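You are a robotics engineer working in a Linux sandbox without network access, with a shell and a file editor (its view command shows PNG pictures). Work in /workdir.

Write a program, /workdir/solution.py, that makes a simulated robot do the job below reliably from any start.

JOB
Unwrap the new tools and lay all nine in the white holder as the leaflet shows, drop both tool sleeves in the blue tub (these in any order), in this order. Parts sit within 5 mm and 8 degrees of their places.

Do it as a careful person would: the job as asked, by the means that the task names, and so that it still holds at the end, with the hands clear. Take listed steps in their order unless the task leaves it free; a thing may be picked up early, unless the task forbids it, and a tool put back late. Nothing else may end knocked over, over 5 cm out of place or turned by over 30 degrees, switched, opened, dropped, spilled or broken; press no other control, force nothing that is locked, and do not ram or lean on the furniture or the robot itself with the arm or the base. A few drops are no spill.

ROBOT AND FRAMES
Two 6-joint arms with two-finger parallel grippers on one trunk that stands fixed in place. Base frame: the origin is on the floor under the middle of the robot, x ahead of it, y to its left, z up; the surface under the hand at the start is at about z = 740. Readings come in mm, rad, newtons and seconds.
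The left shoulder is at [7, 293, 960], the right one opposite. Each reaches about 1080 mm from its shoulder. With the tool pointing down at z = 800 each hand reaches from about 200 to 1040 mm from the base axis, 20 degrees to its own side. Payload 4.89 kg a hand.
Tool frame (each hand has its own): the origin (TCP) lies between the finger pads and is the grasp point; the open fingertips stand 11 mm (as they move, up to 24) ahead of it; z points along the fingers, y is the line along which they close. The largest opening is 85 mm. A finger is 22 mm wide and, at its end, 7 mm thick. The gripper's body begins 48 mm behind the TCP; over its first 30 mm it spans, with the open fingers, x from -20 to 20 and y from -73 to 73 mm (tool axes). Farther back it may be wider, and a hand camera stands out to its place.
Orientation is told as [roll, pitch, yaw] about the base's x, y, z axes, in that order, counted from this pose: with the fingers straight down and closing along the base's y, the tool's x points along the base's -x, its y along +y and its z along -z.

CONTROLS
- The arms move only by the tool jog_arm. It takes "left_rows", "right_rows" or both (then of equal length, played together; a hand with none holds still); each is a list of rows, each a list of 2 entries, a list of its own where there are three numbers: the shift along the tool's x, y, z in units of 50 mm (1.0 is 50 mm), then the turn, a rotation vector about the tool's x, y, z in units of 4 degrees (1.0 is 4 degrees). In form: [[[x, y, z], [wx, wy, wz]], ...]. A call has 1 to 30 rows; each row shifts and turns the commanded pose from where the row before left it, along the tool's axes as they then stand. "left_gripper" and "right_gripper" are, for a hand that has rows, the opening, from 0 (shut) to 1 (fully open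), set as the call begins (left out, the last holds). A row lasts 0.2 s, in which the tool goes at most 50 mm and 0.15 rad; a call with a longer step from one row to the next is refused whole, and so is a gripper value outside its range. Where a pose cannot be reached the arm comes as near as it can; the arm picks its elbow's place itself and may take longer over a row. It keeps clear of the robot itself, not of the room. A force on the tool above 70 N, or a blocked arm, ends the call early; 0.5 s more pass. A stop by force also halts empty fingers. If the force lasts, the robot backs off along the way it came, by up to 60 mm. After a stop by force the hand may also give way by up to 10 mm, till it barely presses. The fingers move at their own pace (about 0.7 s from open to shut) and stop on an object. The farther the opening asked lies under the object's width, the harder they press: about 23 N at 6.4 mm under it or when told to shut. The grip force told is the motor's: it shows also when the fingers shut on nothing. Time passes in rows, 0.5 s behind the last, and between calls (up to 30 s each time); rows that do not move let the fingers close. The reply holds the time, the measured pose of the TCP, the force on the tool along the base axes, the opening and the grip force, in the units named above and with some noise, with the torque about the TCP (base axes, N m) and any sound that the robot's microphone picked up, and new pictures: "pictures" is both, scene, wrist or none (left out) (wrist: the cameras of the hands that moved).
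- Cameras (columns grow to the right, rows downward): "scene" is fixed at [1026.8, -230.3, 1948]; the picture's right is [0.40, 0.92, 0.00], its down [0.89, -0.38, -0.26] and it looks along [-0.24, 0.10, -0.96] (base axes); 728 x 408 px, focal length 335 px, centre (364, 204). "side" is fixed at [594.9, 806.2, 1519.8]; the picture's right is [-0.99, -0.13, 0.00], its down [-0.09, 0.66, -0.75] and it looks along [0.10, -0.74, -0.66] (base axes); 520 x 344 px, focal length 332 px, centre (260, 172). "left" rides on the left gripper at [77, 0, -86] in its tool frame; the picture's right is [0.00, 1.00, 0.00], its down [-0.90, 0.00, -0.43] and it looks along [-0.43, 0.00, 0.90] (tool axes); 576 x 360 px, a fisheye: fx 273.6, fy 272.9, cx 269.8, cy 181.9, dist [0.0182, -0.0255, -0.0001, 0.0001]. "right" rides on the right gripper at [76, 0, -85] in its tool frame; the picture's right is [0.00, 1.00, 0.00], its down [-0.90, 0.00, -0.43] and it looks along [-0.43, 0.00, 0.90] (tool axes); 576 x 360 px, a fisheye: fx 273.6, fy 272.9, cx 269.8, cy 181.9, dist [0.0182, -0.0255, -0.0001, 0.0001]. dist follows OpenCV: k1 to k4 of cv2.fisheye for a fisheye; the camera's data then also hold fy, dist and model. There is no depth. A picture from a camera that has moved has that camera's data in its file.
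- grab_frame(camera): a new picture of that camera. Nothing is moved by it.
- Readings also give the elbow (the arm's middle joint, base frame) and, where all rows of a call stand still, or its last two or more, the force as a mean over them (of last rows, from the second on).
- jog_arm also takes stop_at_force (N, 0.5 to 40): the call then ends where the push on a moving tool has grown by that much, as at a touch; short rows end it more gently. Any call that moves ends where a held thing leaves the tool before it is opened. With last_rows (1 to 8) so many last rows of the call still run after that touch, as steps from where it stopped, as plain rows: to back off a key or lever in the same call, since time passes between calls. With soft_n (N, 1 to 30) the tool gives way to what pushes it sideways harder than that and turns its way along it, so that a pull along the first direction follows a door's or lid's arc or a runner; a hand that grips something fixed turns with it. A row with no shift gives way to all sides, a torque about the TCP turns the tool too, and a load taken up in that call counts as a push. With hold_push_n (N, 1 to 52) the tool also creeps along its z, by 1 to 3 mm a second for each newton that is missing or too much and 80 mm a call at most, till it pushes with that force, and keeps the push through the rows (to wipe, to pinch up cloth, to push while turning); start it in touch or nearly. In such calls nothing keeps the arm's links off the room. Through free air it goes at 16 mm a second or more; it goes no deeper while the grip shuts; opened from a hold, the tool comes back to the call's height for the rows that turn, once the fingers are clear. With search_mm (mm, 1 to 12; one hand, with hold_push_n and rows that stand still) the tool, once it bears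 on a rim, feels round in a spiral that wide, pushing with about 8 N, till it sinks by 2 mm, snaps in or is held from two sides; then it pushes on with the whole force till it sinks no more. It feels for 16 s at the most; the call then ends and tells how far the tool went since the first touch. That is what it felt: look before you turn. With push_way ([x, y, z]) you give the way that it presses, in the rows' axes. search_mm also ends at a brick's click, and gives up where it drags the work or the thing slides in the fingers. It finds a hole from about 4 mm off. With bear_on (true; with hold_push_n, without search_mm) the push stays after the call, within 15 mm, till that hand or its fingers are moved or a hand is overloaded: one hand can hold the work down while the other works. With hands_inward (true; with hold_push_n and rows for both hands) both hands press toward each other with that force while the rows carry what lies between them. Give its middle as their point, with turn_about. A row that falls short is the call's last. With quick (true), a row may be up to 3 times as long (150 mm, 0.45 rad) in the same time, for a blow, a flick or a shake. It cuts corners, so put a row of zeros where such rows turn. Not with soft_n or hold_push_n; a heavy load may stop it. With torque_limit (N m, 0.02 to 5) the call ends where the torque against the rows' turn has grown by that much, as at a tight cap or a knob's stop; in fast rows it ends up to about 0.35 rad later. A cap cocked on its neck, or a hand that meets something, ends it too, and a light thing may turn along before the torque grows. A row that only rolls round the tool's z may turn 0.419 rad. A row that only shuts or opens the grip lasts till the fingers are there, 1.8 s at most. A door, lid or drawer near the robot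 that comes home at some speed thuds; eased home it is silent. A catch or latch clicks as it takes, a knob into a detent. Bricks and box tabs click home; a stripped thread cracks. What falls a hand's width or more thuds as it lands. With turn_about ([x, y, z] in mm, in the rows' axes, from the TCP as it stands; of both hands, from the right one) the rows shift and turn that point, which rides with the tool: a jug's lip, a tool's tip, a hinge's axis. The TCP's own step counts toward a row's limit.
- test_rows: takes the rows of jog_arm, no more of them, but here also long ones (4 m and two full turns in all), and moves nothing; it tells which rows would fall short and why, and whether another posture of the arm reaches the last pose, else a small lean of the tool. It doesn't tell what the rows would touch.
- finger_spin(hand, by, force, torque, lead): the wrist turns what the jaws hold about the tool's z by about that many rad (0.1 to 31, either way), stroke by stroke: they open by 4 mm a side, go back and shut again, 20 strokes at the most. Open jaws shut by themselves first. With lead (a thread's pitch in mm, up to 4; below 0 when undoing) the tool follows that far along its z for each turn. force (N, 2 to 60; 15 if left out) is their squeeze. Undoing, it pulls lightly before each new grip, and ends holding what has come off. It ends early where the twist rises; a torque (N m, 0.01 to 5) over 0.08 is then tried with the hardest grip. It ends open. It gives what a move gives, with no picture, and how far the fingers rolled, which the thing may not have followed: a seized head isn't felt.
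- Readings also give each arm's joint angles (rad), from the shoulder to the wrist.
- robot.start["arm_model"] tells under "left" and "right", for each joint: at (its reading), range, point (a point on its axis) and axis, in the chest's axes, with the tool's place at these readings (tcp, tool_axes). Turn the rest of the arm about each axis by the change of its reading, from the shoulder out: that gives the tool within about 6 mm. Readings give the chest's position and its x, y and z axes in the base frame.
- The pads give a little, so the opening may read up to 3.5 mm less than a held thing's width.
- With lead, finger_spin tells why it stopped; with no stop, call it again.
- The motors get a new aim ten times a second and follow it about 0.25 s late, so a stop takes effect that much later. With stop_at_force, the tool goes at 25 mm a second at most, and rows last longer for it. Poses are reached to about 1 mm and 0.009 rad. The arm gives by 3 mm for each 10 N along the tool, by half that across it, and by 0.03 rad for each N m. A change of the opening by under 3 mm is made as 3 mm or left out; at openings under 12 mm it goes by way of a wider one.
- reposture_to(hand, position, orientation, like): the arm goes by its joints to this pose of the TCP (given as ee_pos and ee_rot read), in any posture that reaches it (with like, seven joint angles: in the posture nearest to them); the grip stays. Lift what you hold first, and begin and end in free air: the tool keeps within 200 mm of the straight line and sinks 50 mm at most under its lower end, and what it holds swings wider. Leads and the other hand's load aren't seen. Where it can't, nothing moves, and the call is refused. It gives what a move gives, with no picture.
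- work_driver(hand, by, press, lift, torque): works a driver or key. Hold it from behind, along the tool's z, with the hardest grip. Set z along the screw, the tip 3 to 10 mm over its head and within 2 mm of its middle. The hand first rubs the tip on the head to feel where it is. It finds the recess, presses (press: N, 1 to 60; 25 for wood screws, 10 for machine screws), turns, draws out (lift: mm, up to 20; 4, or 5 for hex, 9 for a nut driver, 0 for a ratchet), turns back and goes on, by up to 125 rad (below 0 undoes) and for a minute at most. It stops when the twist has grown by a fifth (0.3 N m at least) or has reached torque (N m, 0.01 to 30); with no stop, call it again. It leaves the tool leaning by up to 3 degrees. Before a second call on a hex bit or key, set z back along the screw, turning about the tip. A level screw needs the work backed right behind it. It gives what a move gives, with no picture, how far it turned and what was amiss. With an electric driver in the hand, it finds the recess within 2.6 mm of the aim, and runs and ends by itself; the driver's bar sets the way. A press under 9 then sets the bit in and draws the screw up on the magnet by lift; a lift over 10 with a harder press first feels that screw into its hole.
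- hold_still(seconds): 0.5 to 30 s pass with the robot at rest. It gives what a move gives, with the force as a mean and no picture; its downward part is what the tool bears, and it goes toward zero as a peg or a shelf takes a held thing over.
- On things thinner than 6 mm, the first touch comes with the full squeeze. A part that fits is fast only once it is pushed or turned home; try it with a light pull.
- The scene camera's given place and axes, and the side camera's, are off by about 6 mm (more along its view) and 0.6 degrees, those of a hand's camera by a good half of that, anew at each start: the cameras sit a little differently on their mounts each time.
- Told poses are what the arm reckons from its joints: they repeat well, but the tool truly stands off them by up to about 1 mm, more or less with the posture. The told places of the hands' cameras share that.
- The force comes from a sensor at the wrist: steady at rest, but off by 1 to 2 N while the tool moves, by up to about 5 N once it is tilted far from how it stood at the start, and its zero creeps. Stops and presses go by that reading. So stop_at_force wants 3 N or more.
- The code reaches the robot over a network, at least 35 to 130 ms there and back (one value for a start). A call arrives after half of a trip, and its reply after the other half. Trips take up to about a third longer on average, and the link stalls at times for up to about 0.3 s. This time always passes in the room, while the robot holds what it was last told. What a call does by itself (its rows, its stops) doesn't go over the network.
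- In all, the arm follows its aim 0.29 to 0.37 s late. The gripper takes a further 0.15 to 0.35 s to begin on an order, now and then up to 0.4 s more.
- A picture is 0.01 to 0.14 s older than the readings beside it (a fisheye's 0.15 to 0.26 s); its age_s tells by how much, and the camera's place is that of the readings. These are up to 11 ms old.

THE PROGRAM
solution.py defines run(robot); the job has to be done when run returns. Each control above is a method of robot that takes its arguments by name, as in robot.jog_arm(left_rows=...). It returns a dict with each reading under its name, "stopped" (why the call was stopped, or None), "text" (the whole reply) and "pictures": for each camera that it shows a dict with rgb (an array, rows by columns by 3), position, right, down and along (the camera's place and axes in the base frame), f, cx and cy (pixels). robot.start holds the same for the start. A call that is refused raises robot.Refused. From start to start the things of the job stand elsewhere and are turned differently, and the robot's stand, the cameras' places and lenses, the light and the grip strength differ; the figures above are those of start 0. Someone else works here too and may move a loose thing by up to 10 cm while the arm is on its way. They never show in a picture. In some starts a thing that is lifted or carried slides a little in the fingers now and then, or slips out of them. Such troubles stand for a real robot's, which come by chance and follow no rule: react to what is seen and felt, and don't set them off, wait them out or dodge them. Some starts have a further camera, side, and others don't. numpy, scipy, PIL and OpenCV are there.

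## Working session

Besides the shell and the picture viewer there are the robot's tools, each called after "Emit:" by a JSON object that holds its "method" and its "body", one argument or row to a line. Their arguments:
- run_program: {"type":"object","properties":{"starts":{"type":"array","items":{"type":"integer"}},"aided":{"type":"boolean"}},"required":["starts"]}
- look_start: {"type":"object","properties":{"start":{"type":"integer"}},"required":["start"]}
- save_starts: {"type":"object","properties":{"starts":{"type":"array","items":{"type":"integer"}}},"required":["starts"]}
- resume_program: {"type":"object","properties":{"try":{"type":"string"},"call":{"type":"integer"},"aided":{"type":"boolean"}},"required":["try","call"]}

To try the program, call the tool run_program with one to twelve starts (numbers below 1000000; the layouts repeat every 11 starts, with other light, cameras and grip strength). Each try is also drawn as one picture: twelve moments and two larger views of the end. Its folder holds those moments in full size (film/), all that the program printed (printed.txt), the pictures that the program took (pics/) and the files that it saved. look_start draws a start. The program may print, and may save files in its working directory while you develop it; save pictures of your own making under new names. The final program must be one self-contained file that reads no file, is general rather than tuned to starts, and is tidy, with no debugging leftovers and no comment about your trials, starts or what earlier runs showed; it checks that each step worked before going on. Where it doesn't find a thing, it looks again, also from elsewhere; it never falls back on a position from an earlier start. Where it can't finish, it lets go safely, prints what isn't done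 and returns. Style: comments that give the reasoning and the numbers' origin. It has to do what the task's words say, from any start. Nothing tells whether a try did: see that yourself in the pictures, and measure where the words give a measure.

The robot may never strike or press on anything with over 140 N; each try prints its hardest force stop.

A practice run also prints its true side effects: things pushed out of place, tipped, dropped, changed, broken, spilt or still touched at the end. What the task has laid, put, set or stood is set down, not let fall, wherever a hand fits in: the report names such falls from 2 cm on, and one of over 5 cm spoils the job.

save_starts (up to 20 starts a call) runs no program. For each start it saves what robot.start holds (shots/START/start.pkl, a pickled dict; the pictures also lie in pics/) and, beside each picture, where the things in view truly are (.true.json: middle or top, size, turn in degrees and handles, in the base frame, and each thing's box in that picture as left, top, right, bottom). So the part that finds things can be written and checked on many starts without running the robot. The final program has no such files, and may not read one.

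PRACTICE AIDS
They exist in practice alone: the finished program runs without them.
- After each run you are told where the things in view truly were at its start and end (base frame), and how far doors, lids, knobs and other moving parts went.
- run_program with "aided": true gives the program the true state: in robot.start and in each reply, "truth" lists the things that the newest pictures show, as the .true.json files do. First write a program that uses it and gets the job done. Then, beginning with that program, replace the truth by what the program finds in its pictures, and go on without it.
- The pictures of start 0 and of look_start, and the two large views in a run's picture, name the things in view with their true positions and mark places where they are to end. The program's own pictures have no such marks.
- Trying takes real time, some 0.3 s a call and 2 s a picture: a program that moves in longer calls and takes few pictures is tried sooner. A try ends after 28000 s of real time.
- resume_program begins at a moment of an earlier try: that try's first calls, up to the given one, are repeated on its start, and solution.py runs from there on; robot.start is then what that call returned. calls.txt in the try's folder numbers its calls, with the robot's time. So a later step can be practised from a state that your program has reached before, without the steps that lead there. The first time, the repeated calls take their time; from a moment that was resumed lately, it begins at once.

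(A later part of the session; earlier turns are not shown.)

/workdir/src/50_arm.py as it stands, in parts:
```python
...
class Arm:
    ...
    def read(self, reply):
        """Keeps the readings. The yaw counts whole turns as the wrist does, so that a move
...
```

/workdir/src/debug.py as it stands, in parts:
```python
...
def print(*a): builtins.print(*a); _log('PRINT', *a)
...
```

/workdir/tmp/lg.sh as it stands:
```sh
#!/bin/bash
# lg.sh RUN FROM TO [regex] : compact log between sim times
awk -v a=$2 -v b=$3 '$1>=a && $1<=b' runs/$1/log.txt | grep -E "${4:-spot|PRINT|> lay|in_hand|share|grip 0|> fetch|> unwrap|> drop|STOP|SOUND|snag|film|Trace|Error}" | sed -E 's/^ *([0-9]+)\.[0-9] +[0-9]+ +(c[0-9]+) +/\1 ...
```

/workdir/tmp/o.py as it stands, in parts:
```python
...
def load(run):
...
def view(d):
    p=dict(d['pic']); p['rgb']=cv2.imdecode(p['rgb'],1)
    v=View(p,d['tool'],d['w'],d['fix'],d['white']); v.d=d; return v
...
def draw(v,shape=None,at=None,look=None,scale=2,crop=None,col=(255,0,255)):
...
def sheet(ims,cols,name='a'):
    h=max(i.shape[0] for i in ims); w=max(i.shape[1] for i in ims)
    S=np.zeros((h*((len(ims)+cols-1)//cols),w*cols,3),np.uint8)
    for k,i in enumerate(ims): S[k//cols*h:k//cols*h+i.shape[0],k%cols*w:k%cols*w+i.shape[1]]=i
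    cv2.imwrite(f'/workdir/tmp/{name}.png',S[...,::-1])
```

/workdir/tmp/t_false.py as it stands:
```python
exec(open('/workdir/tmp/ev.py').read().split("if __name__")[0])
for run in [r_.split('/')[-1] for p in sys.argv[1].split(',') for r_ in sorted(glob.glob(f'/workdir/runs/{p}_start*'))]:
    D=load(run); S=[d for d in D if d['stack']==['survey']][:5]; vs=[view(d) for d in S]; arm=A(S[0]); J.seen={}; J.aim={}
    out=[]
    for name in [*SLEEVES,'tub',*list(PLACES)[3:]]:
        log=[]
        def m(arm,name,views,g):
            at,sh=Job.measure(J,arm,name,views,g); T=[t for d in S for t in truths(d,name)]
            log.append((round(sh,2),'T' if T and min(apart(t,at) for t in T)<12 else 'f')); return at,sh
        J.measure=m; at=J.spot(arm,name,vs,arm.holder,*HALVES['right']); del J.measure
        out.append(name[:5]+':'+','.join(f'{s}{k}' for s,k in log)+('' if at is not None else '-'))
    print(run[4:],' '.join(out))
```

Emit:
{"method": "run_program", "body": {
  "starts": [22,23,24,25,26,27,28,29,30,31,32],
  "aided": true
}}

```text
start 22: the program ran to its end; ended at 731 s after 435 calls; force stops 0; side effects: none; picture: runs/014_start22/film.png
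truly, at the start (base frame, mm): blue-handled pot brush middle [620.0, 331.0, 754.0], turned 87.0 degrees; green-handled pot brush middle [740.0, 350.0, 754.0], turned 90.0 degrees; orange-handled pot brush middle [881.0, 369.0, 754.0], turned 84.0 degrees; gravy ladle middle [613.0, -492.0, 746.0], turned 90.0 degrees; cream basting brush middle [709.0, -440.0, 746.0], turned 89.0 degrees; red basting brush middle [785.0, -510.0, 746.0], turned 84.0 degrees; teal vegetable brush middle [941.0, -345.0, 752.0], turned 175.0 degrees; teal vegetable brush middle [895.0, -474.0, 752.0], turned -117.0 degrees; teal vegetable brush middle [1063.0, -536.0, 752.0], turned 40.0 degrees; tool sleeve middle [613.0, -505.0, 746.0]; blue tub middle [1054.0, -187.0, 777.0], turned -163.0 degrees; tool sleeve middle [713.0, -474.0, 746.0]
truly, at the end (base frame, mm): blue-handled pot brush middle [708.0, 65.0, 766.0], turned 0.0 degrees; green-handled pot brush middle [709.0, -31.0, 766.0], turned 0.0 degrees; orange-handled pot brush middle [708.0, 161.0, 766.0], turned 0.0 degrees; gravy ladle middle [697.0, -116.0, 771.0], turned -1.0 degrees; cream basting brush middle [733.0, -244.0, 763.0], turned 0.0 degrees; red basting brush middle [732.0, -183.0, 763.0], turned 0.0 degrees; teal vegetable brush middle [794.0, -309.0, 762.0], turned -180.0 degrees; teal vegetable brush middle [616.0, -308.0, 762.0], turned -180.0 degrees; teal vegetable brush middle [705.0, -309.0, 762.0], turned 1.0 degrees; tool sleeve middle [1063.0, -191.0, 755.0]; blue tub middle [1054.0, -187.0, 777.0], turned -163.0 degrees; tool sleeve middle [1042.0, -151.0, 756.0]
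All done.

start 23: the program ran to its end; ended at 1023 s after 610 calls; force stops 0; side effects: none; picture: runs/014_start23/film.png
truly, at the start (base frame, mm): blue-handled pot brush middle [567.0, 490.0, 754.0], turned 89.0 degrees; green-handled pot brush middle [684.0, 519.0, 754.0], turned 82.0 degrees; orange-handled pot brush middle [810.0, 521.0, 754.0], turned 87.0 degrees; gravy ladle middle [563.0, -343.0, 746.0], turned 90.0 degrees; red basting brush middle [738.0, -344.0, 746.0], turned 84.0 degrees; teal vegetable brush middle [841.0, -271.0, 752.0], turned 25.0 degrees; teal vegetable brush middle [920.0, -479.0, 752.0], turned 164.0 degrees; teal vegetable brush middle [749.0, -471.0, 752.0], turned -178.0 degrees; tool sleeve middle [563.0, -355.0, 746.0]; blue tub middle [1020.0, -62.0, 777.0], turned -12.0 degrees; tool sleeve middle [663.0, -325.0, 745.0]
truly, at the end (base frame, mm): blue-handled pot brush middle [658.0, 215.0, 766.0], turned 0.0 degrees; green-handled pot brush middle [658.0, 118.0, 766.0], turned 0.0 degrees; orange-handled pot brush middle [659.0, 311.0, 766.0], turned 0.0 degrees; gravy ladle middle [647.0, 34.0, 771.0], turned 1.0 degrees; cream basting brush middle [682.0, -94.0, 763.0], turned 1.0 degrees; red basting brush middle [802.0, -168.0, 758.0], turned -64.0 degrees; teal vegetable brush middle [567.0, -158.0, 762.0], turned 0.0 degrees; teal vegetable brush middle [655.0, -157.0, 762.0], turned -180.0 degrees; teal vegetable brush middle [744.0, -158.0, 762.0], turned -179.0 degrees; tool sleeve middle [556.0, -801.0, 756.0]; blue tub middle [1020.0, -62.0, 777.0], turned -12.0 degrees; tool sleeve middle [1074.0, -73.0, 758.0]; tea towel middle [841.0, -618.0, 760.0], its own corners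 [[954.0, -693.0, 769.0], [954.0, -544.0, 745.0], [740.0, -544.0, 745.0], [732.0, -689.0, 764.0]], 25% lying open
Trying again: the right arm stopped: stopped in row 13 (right hand): the held thing left the tool; the commanded pose is now the measured one
Trying again: the fingers closed to 0 mm at the red basting brush
Going on without it: the red basting brush is not to be found
Trying again: the fingers closed to 0 mm at the red basting brush
Trying again: the fingers closed to 0 mm at the red basting brush
Trying again: the fingers closed to 0 mm at the red basting brush
Trying again: the fingers closed to 0 mm at the red basting brush
Trying again: the fingers closed to 0 mm at the red basting brush
Trying again: the fingers closed to 0 mm at the red basting brush
Trying again: the fingers closed to 0 mm at the red basting brush
Going on without it: the long sleeve is not to be found
Not done: laying the red basting brush, dropping the long sleeve in the tub

start 24: the program ran to its end; ended at 728 s after 429 calls; force stops 0; side effects: none; picture: runs/014_start24/film.png
truly, at the start (base frame, mm): blue-handled pot brush middle [611.0, 526.0, 754.0], turned 98.0 degrees; green-handled pot brush middle [729.0, 491.0, 754.0], turned 89.0 degrees; orange-handled pot brush middle [853.0, 483.0, 754.0], turned 86.0 degrees; gravy ladle middle [613.0, -343.0, 746.0], turned 90.0 degrees; cream basting brush middle [712.0, -302.0, 746.0], turned 86.0 degrees; red basting brush middle [828.0, -292.0, 746.0], turned 77.0 degrees; teal vegetable brush middle [1008.0, -242.0, 752.0], turned -53.0 degrees; teal vegetable brush middle [936.0, -418.0, 752.0], turned -29.0 degrees; teal vegetable brush middle [767.0, -450.0, 752.0], turned 169.0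 degrees; tool sleeve middle [613.0, -355.0, 746.0]; blue tub middle [931.0, -37.0, 777.0], turned -90.0 degrees; tool sleeve middle [713.0, -325.0, 745.0]
truly, at the end (base frame, mm): blue-handled pot brush middle [709.0, 215.0, 766.0], turned 0.0 degrees; green-handled pot brush middle [709.0, 119.0, 766.0], turned 0.0 degrees; orange-handled pot brush middle [708.0, 311.0, 766.0], turned 0.0 degrees; gravy ladle middle [698.0, 33.0, 770.0], turned 0.0 degrees; cream basting brush middle [733.0, -95.0, 763.0], turned 0.0 degrees; red basting brush middle [730.0, -33.0, 763.0], turned 0.0 degrees; teal vegetable brush middle [705.0, -159.0, 762.0], turned 1.0 degrees; teal vegetable brush middle [616.0, -158.0, 762.0], turned 1.0 degrees; teal vegetable brush middle [794.0, -159.0, 762.0], turned -179.0 degrees; tool sleeve middle [931.0, -44.0, 758.0]; blue tub middle [931.0, -37.0, 777.0], turned -90.0 degrees; tool sleeve middle [899.0, -34.0, 762.0]
All done.

start 25: the program ran to its end; ended at 809 s after 527 calls; force stops 1, the hardest at 101 N; side effects: none; picture: runs/014_start25/film.png
truly, at the start (base frame, mm): blue-handled pot brush middle [673.0, 591.0, 754.0], turned 88.0 degrees; green-handled pot brush middle [786.0, 546.0, 754.0], turned 84.0 degrees; orange-handled pot brush middle [917.0, 496.0, 754.0], turned 85.0 degrees; gravy ladle middle [663.0, -293.0, 746.0], turned 90.0 degrees; cream basting brush middle [902.0, -433.0, 746.0], turned 8.0 degrees; red basting brush middle [827.0, -249.0, 746.0], turned 87.0 degrees; teal vegetable brush middle [930.0, -197.0, 752.0], turned -174.0 degrees; teal vegetable brush middle [1024.0, -260.0, 752.0], turned 102.0 degrees; teal vegetable brush middle [1056.0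, -389.0, 752.0], turned -134.0 degrees; tool sleeve middle [663.0, -305.0, 746.0]; blue tub middle [1039.0, -9.0, 777.0], turned -100.0 degrees; tool sleeve middle [763.0, -275.0, 745.0]
truly, at the end (base frame, mm): blue-handled pot brush middle [759.0, 265.0, 766.0], turned 1.0 degrees; green-handled pot brush middle [759.0, 169.0, 766.0], turned 0.0 degrees; orange-handled pot brush middle [758.0, 361.0, 766.0], turned 0.0 degrees; gravy ladle middle [745.0, 84.0, 771.0], turned 0.0 degrees; cream basting brush middle [782.0, -44.0, 763.0], turned 0.0 degrees; red basting brush middle [781.0, 17.0, 763.0], turned 0.0 degrees; teal vegetable brush middle [843.0, -109.0, 762.0], turned 180.0 degrees; teal vegetable brush middle [754.0, -109.0, 762.0], turned -179.0 degrees; teal vegetable brush middle [665.0, -108.0, 762.0], turned 180.0 degrees; tool sleeve middle [1037.0, -6.0, 757.0]; blue tub middle [1039.0, -9.0, 777.0], turned -100.0 degrees; tool sleeve middle [763.0, -273.0, 752.0]
Trying again: the right arm stopped: stopped in row 6 (right hand): the force on the tool passed its limit at 101 N (the readings are from after the stop); the commanded pose is now the measured one
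Trying again: the sleeve lies out of reach
Going on without it: the short sleeve is not to be found
Not done: dropping the short sleeve in the tub

start 26: the program ran to its end; ended at 675 s after 412 calls; force stops 0; side effects: none; picture: runs/014_start26/film.png
truly, at the start (base frame, mm): blue-handled pot brush middle [505.0, 470.0, 754.0], turned 87.0 degrees; green-handled pot brush middle [617.0, 519.0, 754.0], turned 89.0 degrees; orange-handled pot brush middle [807.0, 458.0, 754.0], turned 95.0 degrees; gravy ladle middle [513.0, -343.0, 746.0], turned 90.0 degrees; cream basting brush middle [615.0, -307.0, 746.0], turned 85.0 degrees; red basting brush middle [698.0, -315.0, 746.0], turned 91.0 degrees; teal vegetable brush middle [928.0, -278.0, 752.0], turned 166.0 degrees; teal vegetable brush middle [791.0, -356.0, 752.0], turned 78.0 degrees; teal vegetable brush middle [738.0, -458.0, 752.0], turned -88.0 degrees; tool sleeve middle [513.0, -355.0, 746.0]; blue tub middle [936.0, -147.0, 777.0], turned -176.0 degrees; tool sleeve middle [613.0, -325.0, 745.0]; tea towel middle [791.0, -618.0, 760.0], its own corners [[904.0, -693.0, 769.0], [904.0, -544.0, 745.0], [690.0, -544.0, 745.0], [682.0, -689.0, 764.0]], 25% lying open; white towel tub middle [793.0, -620.0, 765.0], turned -90.0 degrees
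truly, at the end (base frame, mm): blue-handled pot brush middle [608.0, 216.0, 766.0], turned 0.0 degrees; green-handled pot brush middle [609.0, 120.0, 766.0], turned 0.0 degrees; orange-handled pot brush middle [608.0, 311.0, 766.0], turned 0.0 degrees; gravy ladle middle [595.0, 33.0, 771.0], turned 0.0 degrees; cream basting brush middle [632.0, -93.0, 763.0], turned 1.0 degrees; red basting brush middle [631.0, -33.0, 763.0], turned 0.0 degrees; teal vegetable brush middle [516.0, -159.0, 762.0], turned 179.0 degrees; teal vegetable brush middle [605.0, -159.0, 762.0], turned 0.0 degrees; teal vegetable brush middle [693.0, -159.0, 762.0], turned 0.0 degrees; tool sleeve middle [931.0, -152.0, 756.0]; blue tub middle [936.0, -147.0, 777.0], turned -176.0 degrees; tool sleeve middle [925.0, -175.0, 771.0]; tea towel middle [791.0, -618.0, 760.0], its own corners [[904.0, -693.0, 769.0], [904.0, -544.0, 745.0], [690.0, -544.0, 745.0], [682.0, -689.0, 764.0]], 25% lying open; white towel tub middle [793.0, -620.0, 765.0], turned -90.0 degrees
All done.

start 27: the program ran to its end; ended at 653 s after 414 calls; force stops 0; side effects: none; picture: runs/014_start27/film.png
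truly, at the start (base frame, mm): blue-handled pot brush middle [609.0, 498.0, 754.0], turned 94.0 degrees; green-handled pot brush middle [734.0, 533.0, 754.0], turned 98.0 degrees; orange-handled pot brush middle [849.0, 514.0, 754.0], turned 92.0 degrees; gravy ladle middle [613.0, -342.0, 746.0], turned 90.0 degrees; cream basting brush middle [744.0, -458.0, 746.0], turned -170.0 degrees; red basting brush middle [785.0, -307.0, 746.0], turned 100.0 degrees; teal vegetable brush middle [937.0, -293.0, 752.0], turned -7.0 degrees; teal vegetable brush middle [885.0, -462.0, 752.0], turned -179.0 degrees; teal vegetable brush middle [968.0, -370.0, 752.0], turned 175.0 degrees; tool sleeve middle [613.0, -355.0, 746.0]; blue tub middle [1081.0, -132.0, 777.0], turned 160.0 degrees; tool sleeve middle [713.0, -324.0, 745.0]; tea towel middle [892.0, -618.0, 760.0], its own corners [[1004.0, -693.0, 769.0], [1004.0, -544.0, 745.0], [791.0, -544.0, 745.0], [782.0, -689.0, 764.0]], 25% lying open
truly, at the end (base frame, mm): blue-handled pot brush middle [707.0, 215.0, 766.0], turned 0.0 degrees; green-handled pot brush middle [709.0, 119.0, 766.0], turned 0.0 degrees; orange-handled pot brush middle [708.0, 311.0, 766.0], turned 0.0 degrees; gravy ladle middle [697.0, 34.0, 771.0], turned 0.0 degrees; cream basting brush middle [733.0, -94.0, 763.0], turned 1.0 degrees; red basting brush middle [731.0, -33.0, 763.0], turned 0.0 degrees; teal vegetable brush middle [616.0, -157.0, 762.0], turned 1.0 degrees; teal vegetable brush middle [794.0, -158.0, 762.0], turned -180.0 degrees; teal vegetable brush middle [705.0, -157.0, 762.0], turned -180.0 degrees; tool sleeve middle [1097.0, -131.0, 760.0]; blue tub middle [1081.0, -132.0, 777.0], turned 160.0 degrees;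 tool sleeve middle [1061.0, -115.0, 833.0]
All done.

start 28: the program ran to its end; ended at 736 s after 452 calls; force stops 0; side effects: none; picture: runs/014_start28/film.png
truly, at the start (base frame, mm): blue-handled pot brush middle [653.0, 348.0, 754.0], turned 91.0 degrees; green-handled pot brush middle [788.0, 346.0, 754.0], turned 96.0 degrees; orange-handled pot brush middle [913.0, 312.0, 754.0], turned 97.0 degrees; gravy ladle middle [663.0, -492.0, 746.0], turned 90.0 degrees; red basting brush middle [867.0, -469.0, 746.0], turned 73.0 degrees; teal vegetable brush middle [1041.0, -552.0, 752.0], turned 174.0 degrees; teal vegetable brush middle [1004.0, -437.0, 752.0], turned 172.0 degrees; teal vegetable brush middle [957.0, -554.0, 752.0], turned 96.0 degrees; tool sleeve middle [663.0, -505.0, 746.0]; blue tub middle [1112.0, -251.0, 777.0], turned -154.0 degrees; tool sleeve middle [763.0, -482.0, 745.0]
truly, at the end (base frame, mm): blue-handled pot brush middle [758.0, 66.0, 766.0], turned 0.0 degrees; green-handled pot brush middle [760.0, -30.0, 766.0], turned 0.0 degrees; orange-handled pot brush middle [759.0, 162.0, 766.0], turned 0.0 degrees; gravy ladle middle [749.0, -116.0, 770.0], turned 0.0 degrees; cream basting brush middle [782.0, -245.0, 763.0], turned 0.0 degrees; red basting brush middle [780.0, -184.0, 763.0], turned 0.0 degrees; teal vegetable brush middle [666.0, -308.0, 762.0], turned -179.0 degrees; teal vegetable brush middle [754.0, -308.0, 762.0], turned 180.0 degrees; teal vegetable brush middle [843.0, -309.0, 762.0], turned 180.0 degrees; tool sleeve middle [1140.0, -220.0, 756.0]; blue tub middle [1112.0, -251.0, 777.0], turned -154.0 degrees; tool sleeve middle [1102.0, -212.0, 759.0]
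All done.

start 29: the program ran to its end; ended at 696 s after 427 calls; force stops 0; side effects: none; picture: runs/014_start29/film.png
truly, at the start (base frame, mm): blue-handled pot brush middle [662.0, 581.0, 754.0], turned 82.0 degrees; green-handled pot brush middle [784.0, 591.0, 754.0], turned 96.0 degrees; orange-handled pot brush middle [901.0, 530.0, 754.0], turned 94.0 degrees; gravy ladle middle [663.0, -293.0, 746.0], turned 90.0 degrees; cream basting brush middle [765.0, -245.0, 746.0], turned 94.0 degrees; red basting brush middle [894.0, -198.0, 746.0], turned 176.0 degrees; teal vegetable brush middle [1046.0, -199.0, 752.0], turned -36.0 degrees; teal vegetable brush middle [1021.0, -314.0, 752.0], turned 174.0 degrees; teal vegetable brush middle [890.0, -321.0, 752.0], turned -16.0 degrees; tool sleeve middle [663.0, -305.0, 746.0]; blue tub middle [982.0, -2.0, 777.0], turned -91.0 degrees; tool sleeve middle [762.0, -275.0, 746.0]
truly, at the end (base frame, mm): blue-handled pot brush middle [758.0, 265.0, 766.0], turned 0.0 degrees; green-handled pot brush middle [758.0, 169.0, 766.0], turned 0.0 degrees; orange-handled pot brush middle [757.0, 360.0, 766.0], turned 0.0 degrees; gravy ladle middle [746.0, 82.0, 771.0], turned 0.0 degrees; cream basting brush middle [782.0, -45.0, 763.0], turned 0.0 degrees; red basting brush middle [781.0, 16.0, 763.0], turned -1.0 degrees; teal vegetable brush middle [666.0, -109.0, 762.0], turned 0.0 degrees; teal vegetable brush middle [755.0, -109.0, 762.0], turned 180.0 degrees; teal vegetable brush middle [845.0, -109.0, 762.0], turned 0.0 degrees; tool sleeve middle [996.0, 42.0, 775.0]; blue tub middle [982.0, -2.0, 777.0], turned -91.0 degrees; tool sleeve middle [977.0, 32.0, 769.0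]
All done.

start 30: the program ran to its end; ended at 631 s after 377 calls; force stops 0; side effects: none; picture: runs/014_start30/film.png
truly, at the start (base frame, mm): blue-handled pot brush middle [557.0, 397.0, 754.0], turned 101.0 degrees; green-handled pot brush middle [687.0, 375.0, 754.0], turned 83.0 degrees; orange-handled pot brush middle [799.0, 414.0, 754.0], turned 92.0 degrees; gravy ladle middle [563.0, -443.0, 746.0], turned 90.0 degrees; cream basting brush middle [946.0, -402.0, 746.0], turned -84.0 degrees; red basting brush middle [694.0, -563.0, 746.0], turned 16.0 degrees; teal vegetable brush middle [746.0, -372.0, 752.0], turned 176.0 degrees; teal vegetable brush middle [824.0, -467.0, 752.0], turned 26.0 degrees; teal vegetable brush middle [940.0, -554.0, 752.0], turned 54.0 degrees; tool sleeve middle [563.0, -455.0, 746.0]; blue tub middle [890.0, -165.0, 777.0], turned -93.0 degrees; tool sleeve middle [663.0, -425.0, 745.0]
truly, at the end (base frame, mm): blue-handled pot brush middle [658.0, 115.0, 766.0], turned 0.0 degrees; green-handled pot brush middle [659.0, 18.0, 766.0], turned 0.0 degrees; orange-handled pot brush middle [659.0, 210.0, 766.0], turned 0.0 degrees; gravy ladle middle [646.0, -67.0, 771.0], turned 0.0 degrees; cream basting brush middle [682.0, -194.0, 763.0], turned 0.0 degrees; red basting brush middle [681.0, -133.0, 763.0], turned 0.0 degrees; teal vegetable brush middle [744.0, -259.0, 762.0], turned -180.0 degrees; teal vegetable brush middle [656.0, -258.0, 762.0], turned 0.0 degrees; teal vegetable brush middle [567.0, -257.0, 762.0], turned 1.0 degrees; tool sleeve middle [895.0, -145.0, 757.0]; blue tub middle [890.0, -165.0, 777.0], turned -93.0 degrees; tool sleeve middle [856.0,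 -160.0, 760.0]
All done.

start 31: the program ran to its end; ended at 733 s after 453 calls; force stops 0; side effects: none; picture: runs/014_start31/film.png
truly, at the start (base frame, mm): blue-handled pot brush middle [555.0, 376.0, 754.0], turned 86.0 degrees; green-handled pot brush middle [690.0, 386.0, 754.0], turned 89.0 degrees; orange-handled pot brush middle [812.0, 381.0, 754.0], turned 90.0 degrees; gravy ladle middle [563.0, -443.0, 746.0], turned 90.0 degrees; cream basting brush middle [667.0, -423.0, 746.0], turned 84.0 degrees; red basting brush middle [702.0, -564.0, 746.0], turned -11.0 degrees; teal vegetable brush middle [763.0, -403.0, 752.0], turned 160.0 degrees; teal vegetable brush middle [888.0, -445.0, 752.0], turned -134.0 degrees; teal vegetable brush middle [877.0, -545.0, 752.0], turned 171.0 degrees; tool sleeve middle [563.0, -455.0, 746.0]; blue tub middle [1012.0, -184.0, 777.0], turned 51.0 degrees; tool sleeve middle [665.0, -427.0, 746.0]; tea towel middle [841.0, -718.0, 760.0], its own corners [[954.0, -793.0, 769.0], [954.0, -644.0, 745.0], [740.0, -644.0, 745.0], [732.0, -789.0, 764.0]], 25% lying open; white towel tub middle [843.0, -720.0, 765.0], turned -90.0 degrees
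truly, at the end (base frame, mm): blue-handled pot brush middle [659.0, 115.0, 766.0], turned 0.0 degrees; green-handled pot brush middle [659.0, 19.0, 766.0], turned 0.0 degrees; orange-handled pot brush middle [658.0, 211.0, 766.0], turned 0.0 degrees; gravy ladle middle [645.0, -67.0, 771.0], turned 0.0 degrees; cream basting brush middle [683.0, -195.0, 763.0], turned 0.0 degrees; red basting brush middle [682.0, -134.0, 763.0], turned 0.0 degrees; teal vegetable brush middle [654.0, -259.0, 762.0], turned -179.0 degrees; teal vegetable brush middle [566.0, -259.0, 762.0], turned -180.0 degrees; teal vegetable brush middle [743.0, -259.0, 762.0], turned -180.0 degrees; tool sleeve middle [1019.0, -195.0, 756.0]; blue tub middle [1012.0, -184.0, 777.0], turned 51.0 degrees; tool sleeve middle [664.0, -743.0, 755.0]
Going on without it: the short sleeve is not to be found
Not done: dropping the short sleeve in the tub

start 32: the program ran to its end; ended at 688 s after 418 calls; force stops 0; side effects: none; picture: runs/014_start32/film.png
truly, at the start (base frame, mm): blue-handled pot brush middle [572.0, 485.0, 754.0], turned 92.0 degrees; green-handled pot brush middle [693.0, 513.0, 754.0], turned 87.0 degrees; orange-handled pot brush middle [803.0, 491.0, 754.0], turned 85.0 degrees; gravy ladle middle [563.0, -342.0, 746.0], turned 90.0 degrees; cream basting brush middle [753.0, -447.0, 746.0], turned 3.0 degrees; red basting brush middle [738.0, -313.0, 746.0], turned 86.0 degrees; teal vegetable brush middle [822.0, -247.0, 752.0], turned -82.0 degrees; teal vegetable brush middle [913.0, -248.0, 752.0], turned -164.0 degrees; teal vegetable brush middle [905.0, -444.0, 752.0], turned 102.0 degrees; tool sleeve middle [563.0, -355.0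, 746.0]; blue tub middle [890.0, -55.0, 777.0], turned -90.0 degrees; tool sleeve middle [663.0, -324.0, 745.0]
truly, at the end (base frame, mm): blue-handled pot brush middle [658.0, 216.0, 766.0], turned 0.0 degrees; green-handled pot brush middle [659.0, 120.0, 766.0], turned 0.0 degrees; orange-handled pot brush middle [657.0, 310.0, 766.0], turned 0.0 degrees; gravy ladle middle [649.0, 34.0, 770.0], turned 0.0 degrees; cream basting brush middle [682.0, -94.0, 763.0], turned 0.0 degrees; red basting brush middle [681.0, -33.0, 763.0], turned 0.0 degrees; teal vegetable brush middle [743.0, -159.0, 762.0], turned 0.0 degrees; teal vegetable brush middle [565.0, -157.0, 762.0], turned -179.0 degrees; teal vegetable brush middle [654.0, -158.0, 762.0], turned -180.0 degrees; tool sleeve middle [892.0, -59.0, 757.0]; blue tub middle [890.0, -55.0, 777.0], turned -90.0 degrees; tool sleeve middle [882.0, -75.0, 826.0]; tea towel middle [842.0, -618.0, 760.0], its own corners [[954.0, -693.0, 769.0], [954.0, -544.0, 745.0], [741.0, -544.0, 745.0], [732.0, -689.0, 764.0]], 25% lying open; white towel tub middle [843.0, -620.0, 765.0], turned -90.0 degrees
Trying again: the left arm stopped: stopped in row 6 (left hand): the held thing left the tool; the commanded pose is now the measured one
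Trying again: the right arm stopped: stopped in row 6 (right hand): the held thing left the tool; the commanded pose is now the measured one
All done.
```

```bash
cd /workdir
tmp/lg.sh 014_start25 690 810 'spot|PRINT|> drop|grip|STOP|film|view|feel|pinch' | head -40
```

```text
693 c440 view v100 right [968.6,-33.8,936.1,-21.7,-10.1,81.3]
693 c440 spot tub [1037.1,-13.3,776.7,0,0,79.5] ERR [4.5,-1.1,-0.3,0,-0.5]
693 c440 film 1245 0
697 c443 view v101 right [741.6,-334.1,863.6,-0.3,0,88]
697 c443 spot short sleeve None 
702 c446 view v102 right [745.3,-313.4,979.3,0.3,-0.1,0]
706 c449 view v103 right [920.5,-316.6,979.4,-0.1,0.1,-0.5]
711 c452 view v104 right [926.4,-384.4,979.2,0.1,0,89.7]
714 c455 view v105 right [900.8,-208.1,978.5,0.1,0,89.7]
717 c458 view v106 right [838.8,-37.5,978.4,0.1,0,89.7]
717 c458 spot short sleeve [1055.1,-2.8,745,0,0.1,279.7] ERR [-0.1,18.4,-12,0.1,0]
720 c461 view v107 right [850.6,-36.9,968.7,2.3,0,75]
720 c461 spot short sleeve [1043.7,-22.1,745,0,0,265.7] ERR [15.6,7.9,-12,0,0]
720 c461 > pinch right [1043.7,-22.1,745,0,0,85.7] 70
720 c461 PRINT Trying again: the sleeve lies out of reach
722 c462 grip 100.20 -> 85.2
723 c463 > drop_in_tub short sleeve 2
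726 c466 view v108 right [968.5,-32.7,937.3,-21.8,-10.2,81.5]
726 c466 spot tub [1036.9,-13.6,776.6,0,0,79.5] ERR [4.9,-1.3,-0.4,0,-0.5]
726 c466 film 1250 0
729 c469 view v109 right [968.2,-33.9,933,-19.1,-9.4,71.3]
729 c469 spot short sleeve None 
734 c472 view v110 right [743.4,-311.8,979.8,-0.1,0.1,-0.8]
737 c475 view v111 right [920.9,-315,978.4,-0.1,0,-0.2]
741 c478 view v112 right [926.7,-385.6,978.6,0.1,-0.2,89.8]
744 c481 view v113 right [900.5,-207.8,978.5,0,0,89.7]
747 c484 view v114 right [839.1,-37.9,979.5,0,0,89.7]
747 c484 spot short sleeve None 
752 c487 view v115 right [694.6,-242.3,928,0.2,-0.2,-0.2]
755 c490 view v116 right [875.5,-245.3,928.5,-0.1,0.2,-0.7]
759 c493 view v117 right [904.6,-313.7,928.9,0.1,0.1,89.6]
763 c496 view v118 right [893.4,-129,929.1,0,-0.2,90]
766 c499 view v119 right [818.6,38.1,928.3,-0.1,0.1,89.5]
771 c502 view v120 right [766.9,77.7,929.4,-0.1,0,0]
777 c505 view v121 right [701.4,-551.3,927.3,0.1,-0.1,-0.4]
777 c505 spot short sleeve None 
782 c508 view v122 right [765,-356,1009.7,0.1,0.1,-0.4]
785 c511 view v123 right [916.1,-356.2,1008.5,0.1,0.1,-0.4]
790 c514 view v124 right [918.6,-422.7,1009.1,0.1,-0.1,89.8]
793 c517 view v125 right [900.2,-250.1,1007.9,0,0,89.8]
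```

```bash
cd /workdir && cat > tmp/t1.py <<'E'
exec(open('/workdir/tmp/o.py').read())
ims=[]
for run in ('014_start27','014_start32','014_start29'):
    D=load(run); ims+=[draw(view(d),scale=1) for d in D[-3:]]
sheet(ims,3)
E
python3 tmp/t1.py; for s in 27 32; do tmp/lg.sh 014_start$s 560 810 'PRINT|> drop|grip|STOP|film|feel' | tail -12; done
```

```text
613 c391 grip 0 -> 1.7
627 c398 feel [1060.2,-132.3,836.8,22.3,-34.1,-27.1] at [1060,-132.1,844.6,22.5,-33.9,-27.1] left 7.80
628 c399 grip 40 -> 40.7
629 c400 > drop_in_tub short sleeve 1
632 c403 film 2230 53
637 c405 feel [1160.3,-134.4,833.6,39.4,-49.7,-39] at [1109.9,-147.7,897.1,39.1,-49.9,-39] left 82.13
639 c406 grip 0 -> 0.0
642 c408 feel [1080.6,-141.5,847.6,31.4,-43.8,-33] at [1080.5,-142.2,886.6,31.9,-44.1,-33.3] left 39.04
644 c409 grip 40 -> 39.9
645 c410 > drop_in_tub short sleeve 2
648 c413 film 2186 17
653 c414 PRINT All done.
635 c391 grip 40 -> 39.7
637 c392 > drop_in_tub long sleeve 1
640 c395 film 1384 0
640 c395 > drop_in_tub short sleeve 0
643 c398 film 1373 0
657 c404 feel [662,-326.3,765.3,0,0,-90.4] at [662,-325.5,765.4,-0.3,0.2,-90.6] left 0.86
660 c405 grip 0 -> 1.7
677 c412 feel [888.2,-64.6,812.4,0,0,89.5] at [887.9,-63.7,837.4,0,0.2,89.5] left 25.03
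678 c413 grip 40 -> 39.7
680 c414 > drop_in_tub short sleeve 1
683 c417 film 1755 0
688 c418 PRINT All done.
```

View /workdir/tmp/a.png

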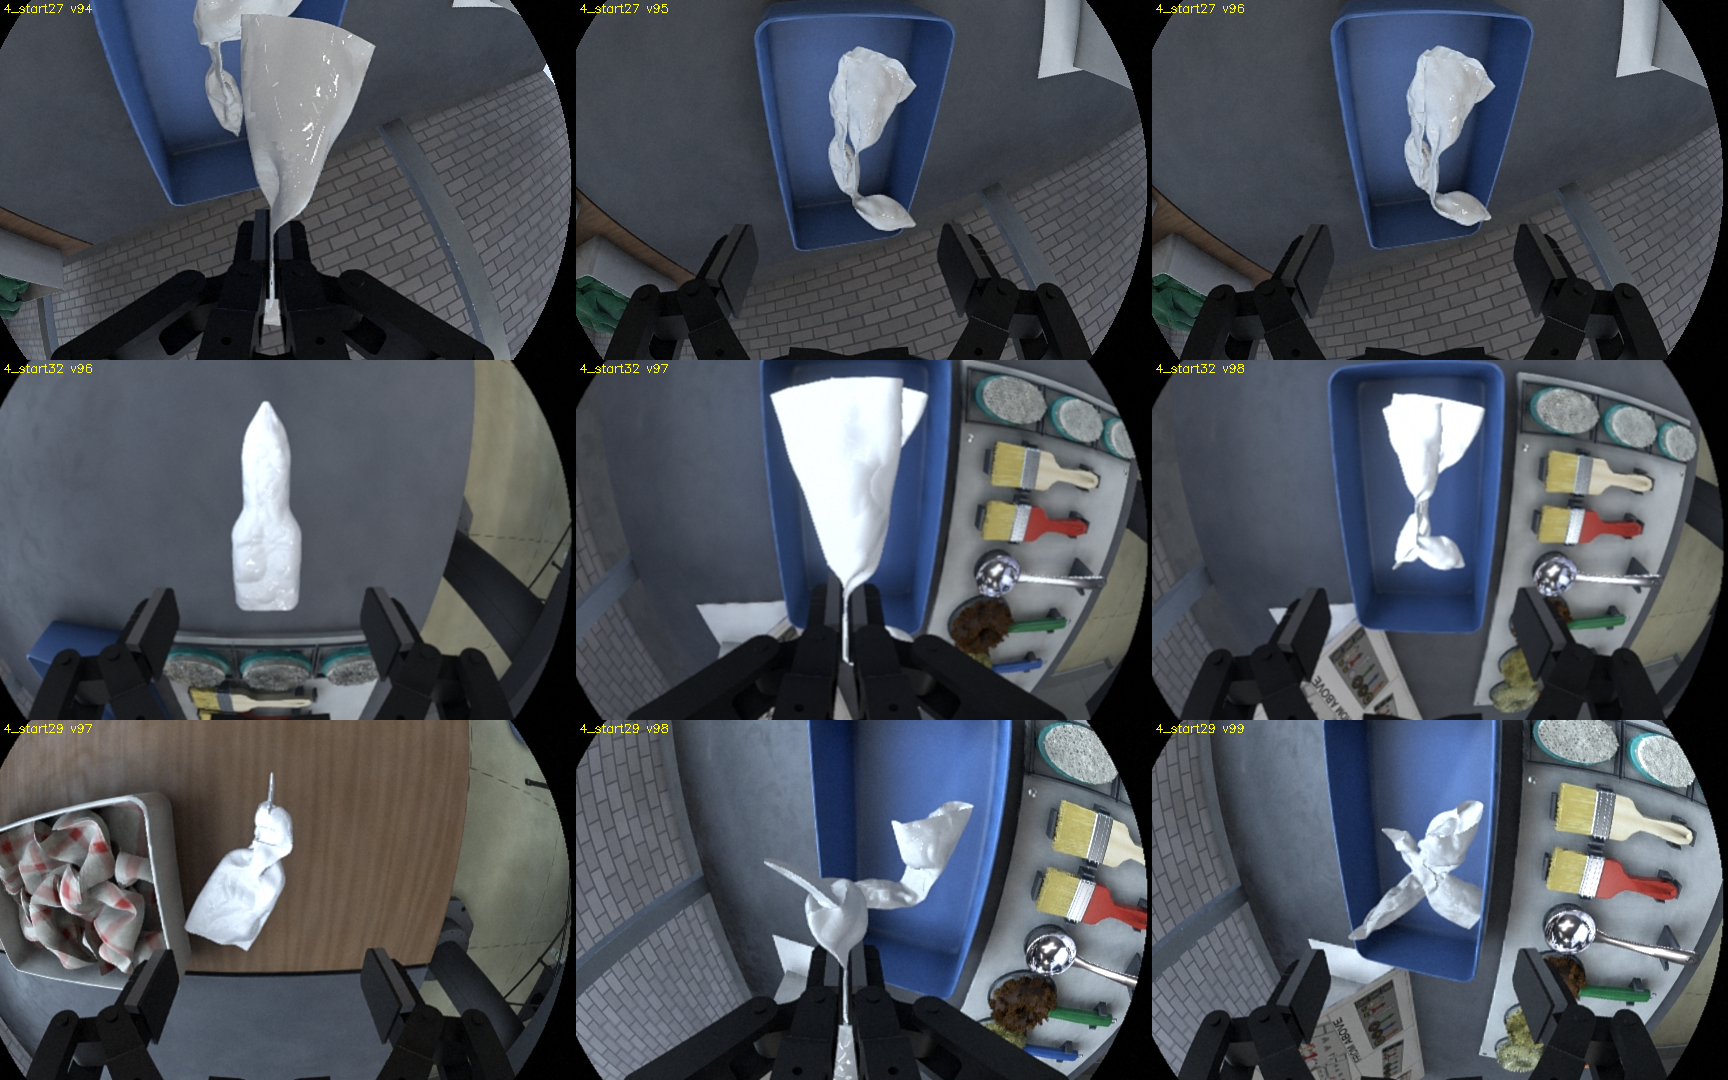

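```bash
cd /workdir && tmp/lg.sh 014_start25 650 692 'spot|PRINT|> drop|grip|STOP|view|feel|pinch' | tail -12; cat > tmp/t1.py <<'E'
exec(open('/workdir/tmp/o.py').read())
ims=[]
for run,sub in (('014_start25','short sleeve'),('014_start23','long sleeve'),('014_start31','short sleeve')):
    D=[d for d in load(run) if d['subject']==sub and d['stack'][0]=='drop_in_tub']
    ims+=[draw(view(D[1]),scale=1),draw(view(D[1]),look='film',scale=1)]
    print(run,[d['n'] for d in D[:4]])
    if run.endswith('25'): ims.append(draw(view(D[3]),scale=1))
D=[d for d in load('014_start23') if d['subject']=='red basting brush']
print([(d['n'],d['stack'][-1][:4]) for d in D[:12]])
ims+=[draw(view(d),scale=1) for d in (D[1],D[-1])]
sheet(ims,3)
E
python3 tmp/t1.py; tmp/lg.sh 014_start23 250 470 'red|STOP|way|grip 0|feel' | grep -v measure | sed -n '/lay red 0/,$p' | head -22
```

```text
667 c425 spot tub [1037,-14,776.6,0.1,0,79.5] ERR [5.3,-1.1,-0.4,0,-0.5]
672 c428 view v99 right [763.7,-275.5,865.3,0.1,-0.2,90.2]
672 c428 spot short sleeve [764.4,-277.3,745.1,0,0,89.8] ERR [-2.3,-1.4,0.1,0,0]
672 c428 > pinch right [764.4,-277.3,745.1,0,0,89.8] 70
677 c431 feel [764.4,-277.3,764.5,0,0,89.8] at [764.4,-277.6,763.7,-0.4,-0.1,89.7] left 0.85
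679 c432 grip 0 -> 1.6
679 c432 < pinch [764.4,-277.3,764.5,0,0,89.8]
684 c434 STOPPED stopped in row 6 (right hand): the force on the tool passed its limit at 101 N (the readings are from after the stop); the commanded pose is now the meas
684 c434 PRINT Trying again: the right arm stopped: stopped in row 6 (right hand): the force on the tool passed its limit at 101 N (the readings are from after the stop);
686 c435 feel [741.2,-333.8,765,3.2,-0.4,88] at [740.8,-334.4,905.4,3.1,-0.4,88] left 140.40
687 c436 grip 16.60 -> 16.4
689 c437 > drop_in_tub short sleeve 1
014_start25 [98, 99, 100, 101]
014_start23 [129, 130, 131, 132]
014_start31 [91, 92, 93, 94]
[(48, 'insp'), (49, 'insp'), (50, 'insp'), (51, 'insp'), (52, 'surv'), (53, 'surv'), (54, 'surv'), (55, 'surv'), (56, 'surv'), (57, 'insp'), (58, 'insp'), (59, 'surv')]
338 c196 > lay red 0
338 c196 > inspect right red
343 c199 spot red [738,-342.9,745,0,0,83.4] ERR [1,0.1,-1,0,-0.6]
343 c199 > pick right red [738,-342.9,745,0,0,83.4] grip[735.9,-360.8,765.4,0,0,83.4]
351 c201 feel [735.9,-360.8,765.4,0,0,83.4] at [735.6,-360.2,765.7,-0.1,0.1,83.4] left 0.75
352 c202 grip 0 -> 15.6
352 c202 > put right red [18,0,-20.8,0,0,0] [682.7,-31.8,762,0,0,-0.2] True
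352 c202 way 21 [68,68,68,68,68,68,68,68,68,68,68]
359 c205 > lay red 1
359 c205 > inspect right red
364 c211 spot red [713.5,-206.7,758,0,1.1,-1.4] ERR [-0.6,1.3,2,159.1,-0.4]
367 c214 spot red None 
367 c214 > survey right (red) 0
385 c229 spot red [713.9,-207.7,759.6,0.5,1.1,357.8] ERR [-0.1,0.3,3.6,159.1,-1.2]
390 c232 spot red [715.5,-206.3,745.1,0,0,-1.9] ERR [1.5,1.7,-10.9,158,-0.9]
390 c232 > fetch right red [715.5,-206.3,745.1,0,0,-1.9] ..
390 c232 > pick right red [715.5,-206.3,745.1,0,0,-1.9] grip[677.4,-211.5,791.5,15,-56,-1.9]
398 c234 feel [677.4,-211.5,791.5,15,-56,-1.9] at [678.5,-212.1,791.3,15,-55.9,-2] left 1.28
400 c235 grip 0 -> 0.0
400 c235 PRINT Trying again: the fingers closed to 0 mm at the red
402 c237 > lay red 2
402 c237 > inspect right red
```

View /workdir/tmp/a.png

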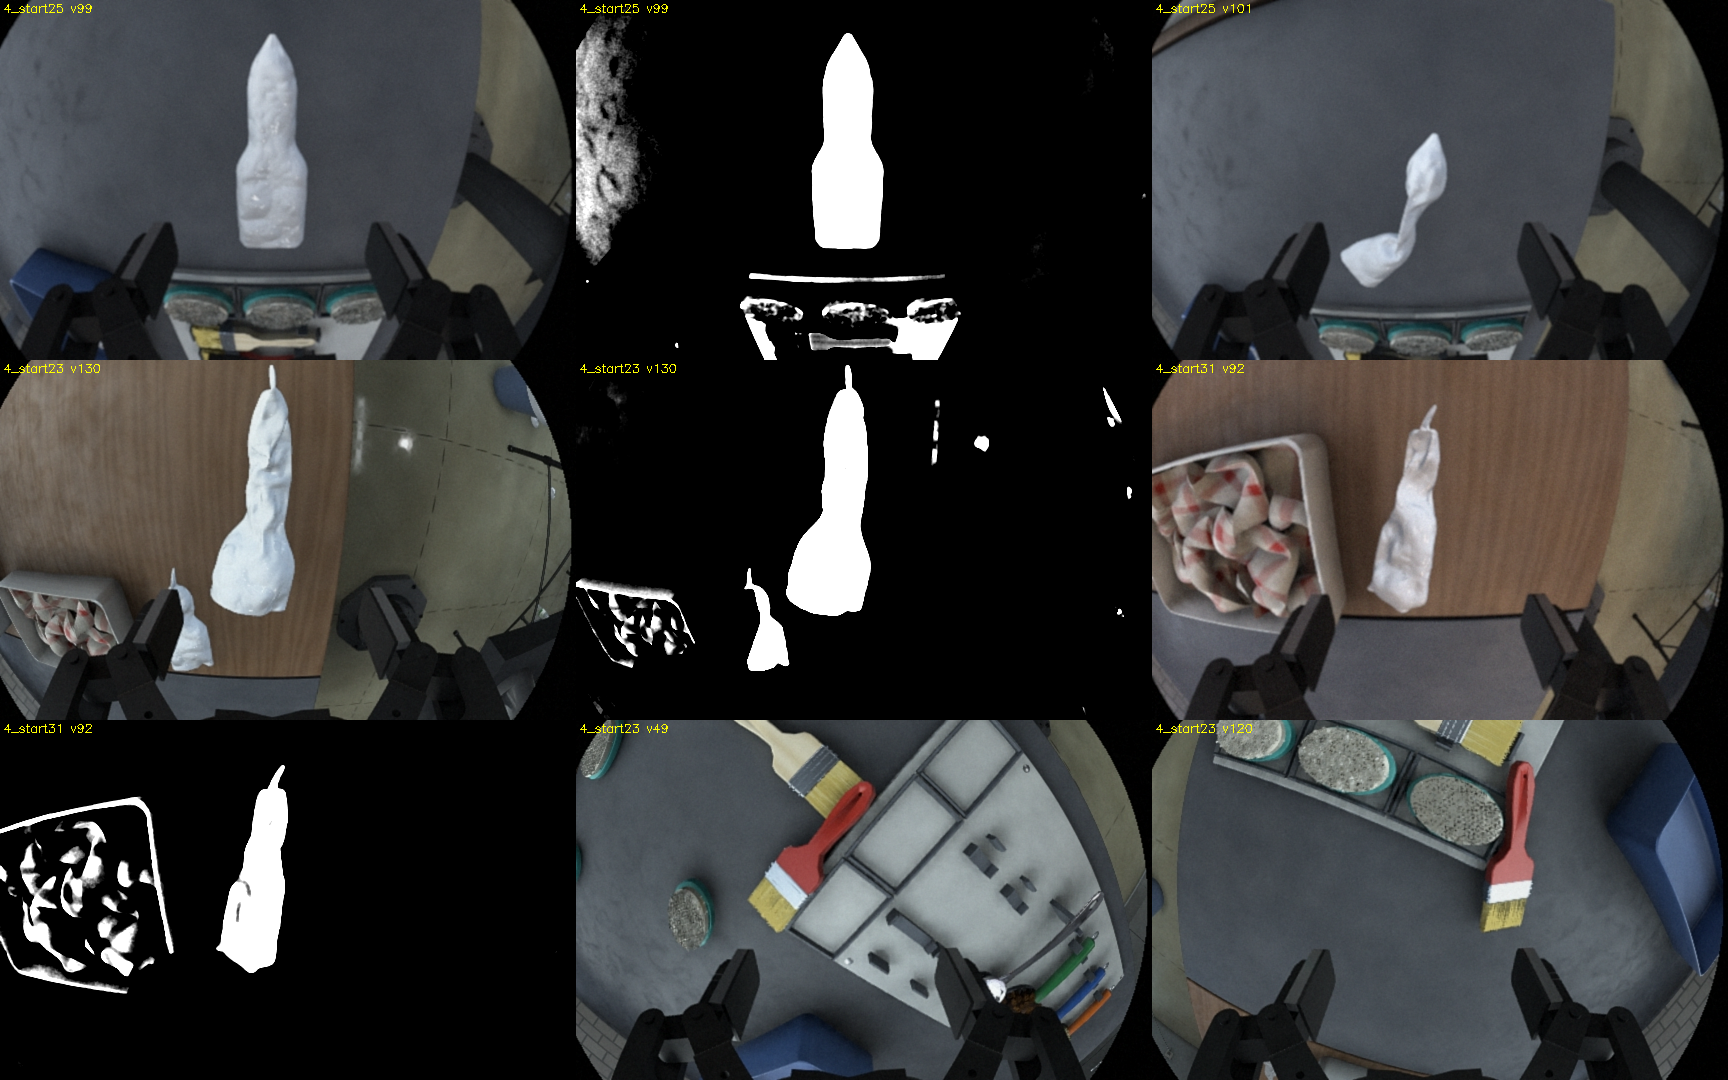

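```bash
cd /workdir && sed -n 430,438p runs/014_start25/calls.txt | cut -c1-260; ls runs/014_start25/film runs/014_start25/pics | head -30 | tr '\n' ' '; grep -h -B3 -A6 "left the tool" runs/014_start32/log.txt | grep -v -E "measure|search|view" | cut -c1-150 | head -24; grep -n -B2 -A1 "left the tool" runs/014_start23/log.txt | cut -c1-150 | head -5
```

```text
430 674.9 s jog_arm
431 677.5 s jog_arm
432 679.8 s jog_arm
433 681.9 s jog_arm
434 684.5 s jog_arm
435 686.0 s jog_arm
436 687.6 s jog_arm
437 689.1 s jog_arm
438 692.1 s jog_arm
runs/014_start25/film: 00_0s.png 01_33s.png 02_62s.png 03_106s.png 04_140s.png 05_201s.png 06_254s.png 07_355s.png 08_444s.png 09_617s.png 10_721s.png 11_809s.png  runs/014_start25/pics: 000_left.json 000_left.png 000_right.json 000_right.png 000_scene.json 000_scene.png 000_side.json 000_side.png 005_left.json 005_left.png 008_left.json 008_left.png 012_left.json 012_left.png 016_left.json  167.6   358 c100   < pick [0.0, 0.0, -14.1, 0.0, -4.0, -0.0]
 167.6   358 c100   > put left orange pot brush [0.0, 0.0, -14.1, 0.0, -4.0, -0.0] [657.5, 310.4, 764.8, 0.0, 0.0, 0.1] True
 167.6   358 c100    way 17 [70, 70, 69, 68, 68, 67, 68, 68, 68]
 169.2   360 c101  > free_hands
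 170.6   361 c102   grip 15.00 -> 14.8
 172.2   362 c103  > lay orange pot brush 1
 172.2   362 c103   > inspect left orange pot brush
--
 482.6   707 c290    < pick [0.0, 0.0, -10.9, 0.0, 0.0, 90.0]
 482.6   707 c290    > put right vegetable brush 3 [0.0, 0.0, -10.9, 0.0, 0.0, 90.0] [911.2, -287.5, 751.8, 0.0, 0.0, 16.0] False
 482.6   707 c290     way 5 [62, 62, 62]
 484.5   709 c291  > free_hands
 486.2   711 c292   feel [911.3, -287.7, 765.8, 0.0, 0.1, -73.8] at [911.6, -287.4, 788.5, 0.0, 0.2, -73.9] left 22.70
 487.8   712 c293   grip 15.00 -> 14.8
 489.4   714 c294  > lay vegetable brush 3 1
 489.4   714 c294   > inspect right tub
283- 352.9   852 c202   > put right red basting brush [18.0, 0.0, -20.8, 0.0, -0.0, 0.0] [682.7, -31.8, 762.0, 0.0, 0.0, -0.2] True
284- 352.9   852 c202    way 21 [68, 68, 68, 68, 68, 68, 68, 68, 68, 68, 68]
285: 356.1   856 c203    STOPPED stopped in row 13 (right hand): the held thing left the tool; the commanded pose is now the measured one
286: 356.1   856 c203  PRINT Trying again: the right arm stopped: stopped in row 13 (right hand): the held thing left the tool; the commanded pose is 
287- 356.1   856 c203  > free_hands
```

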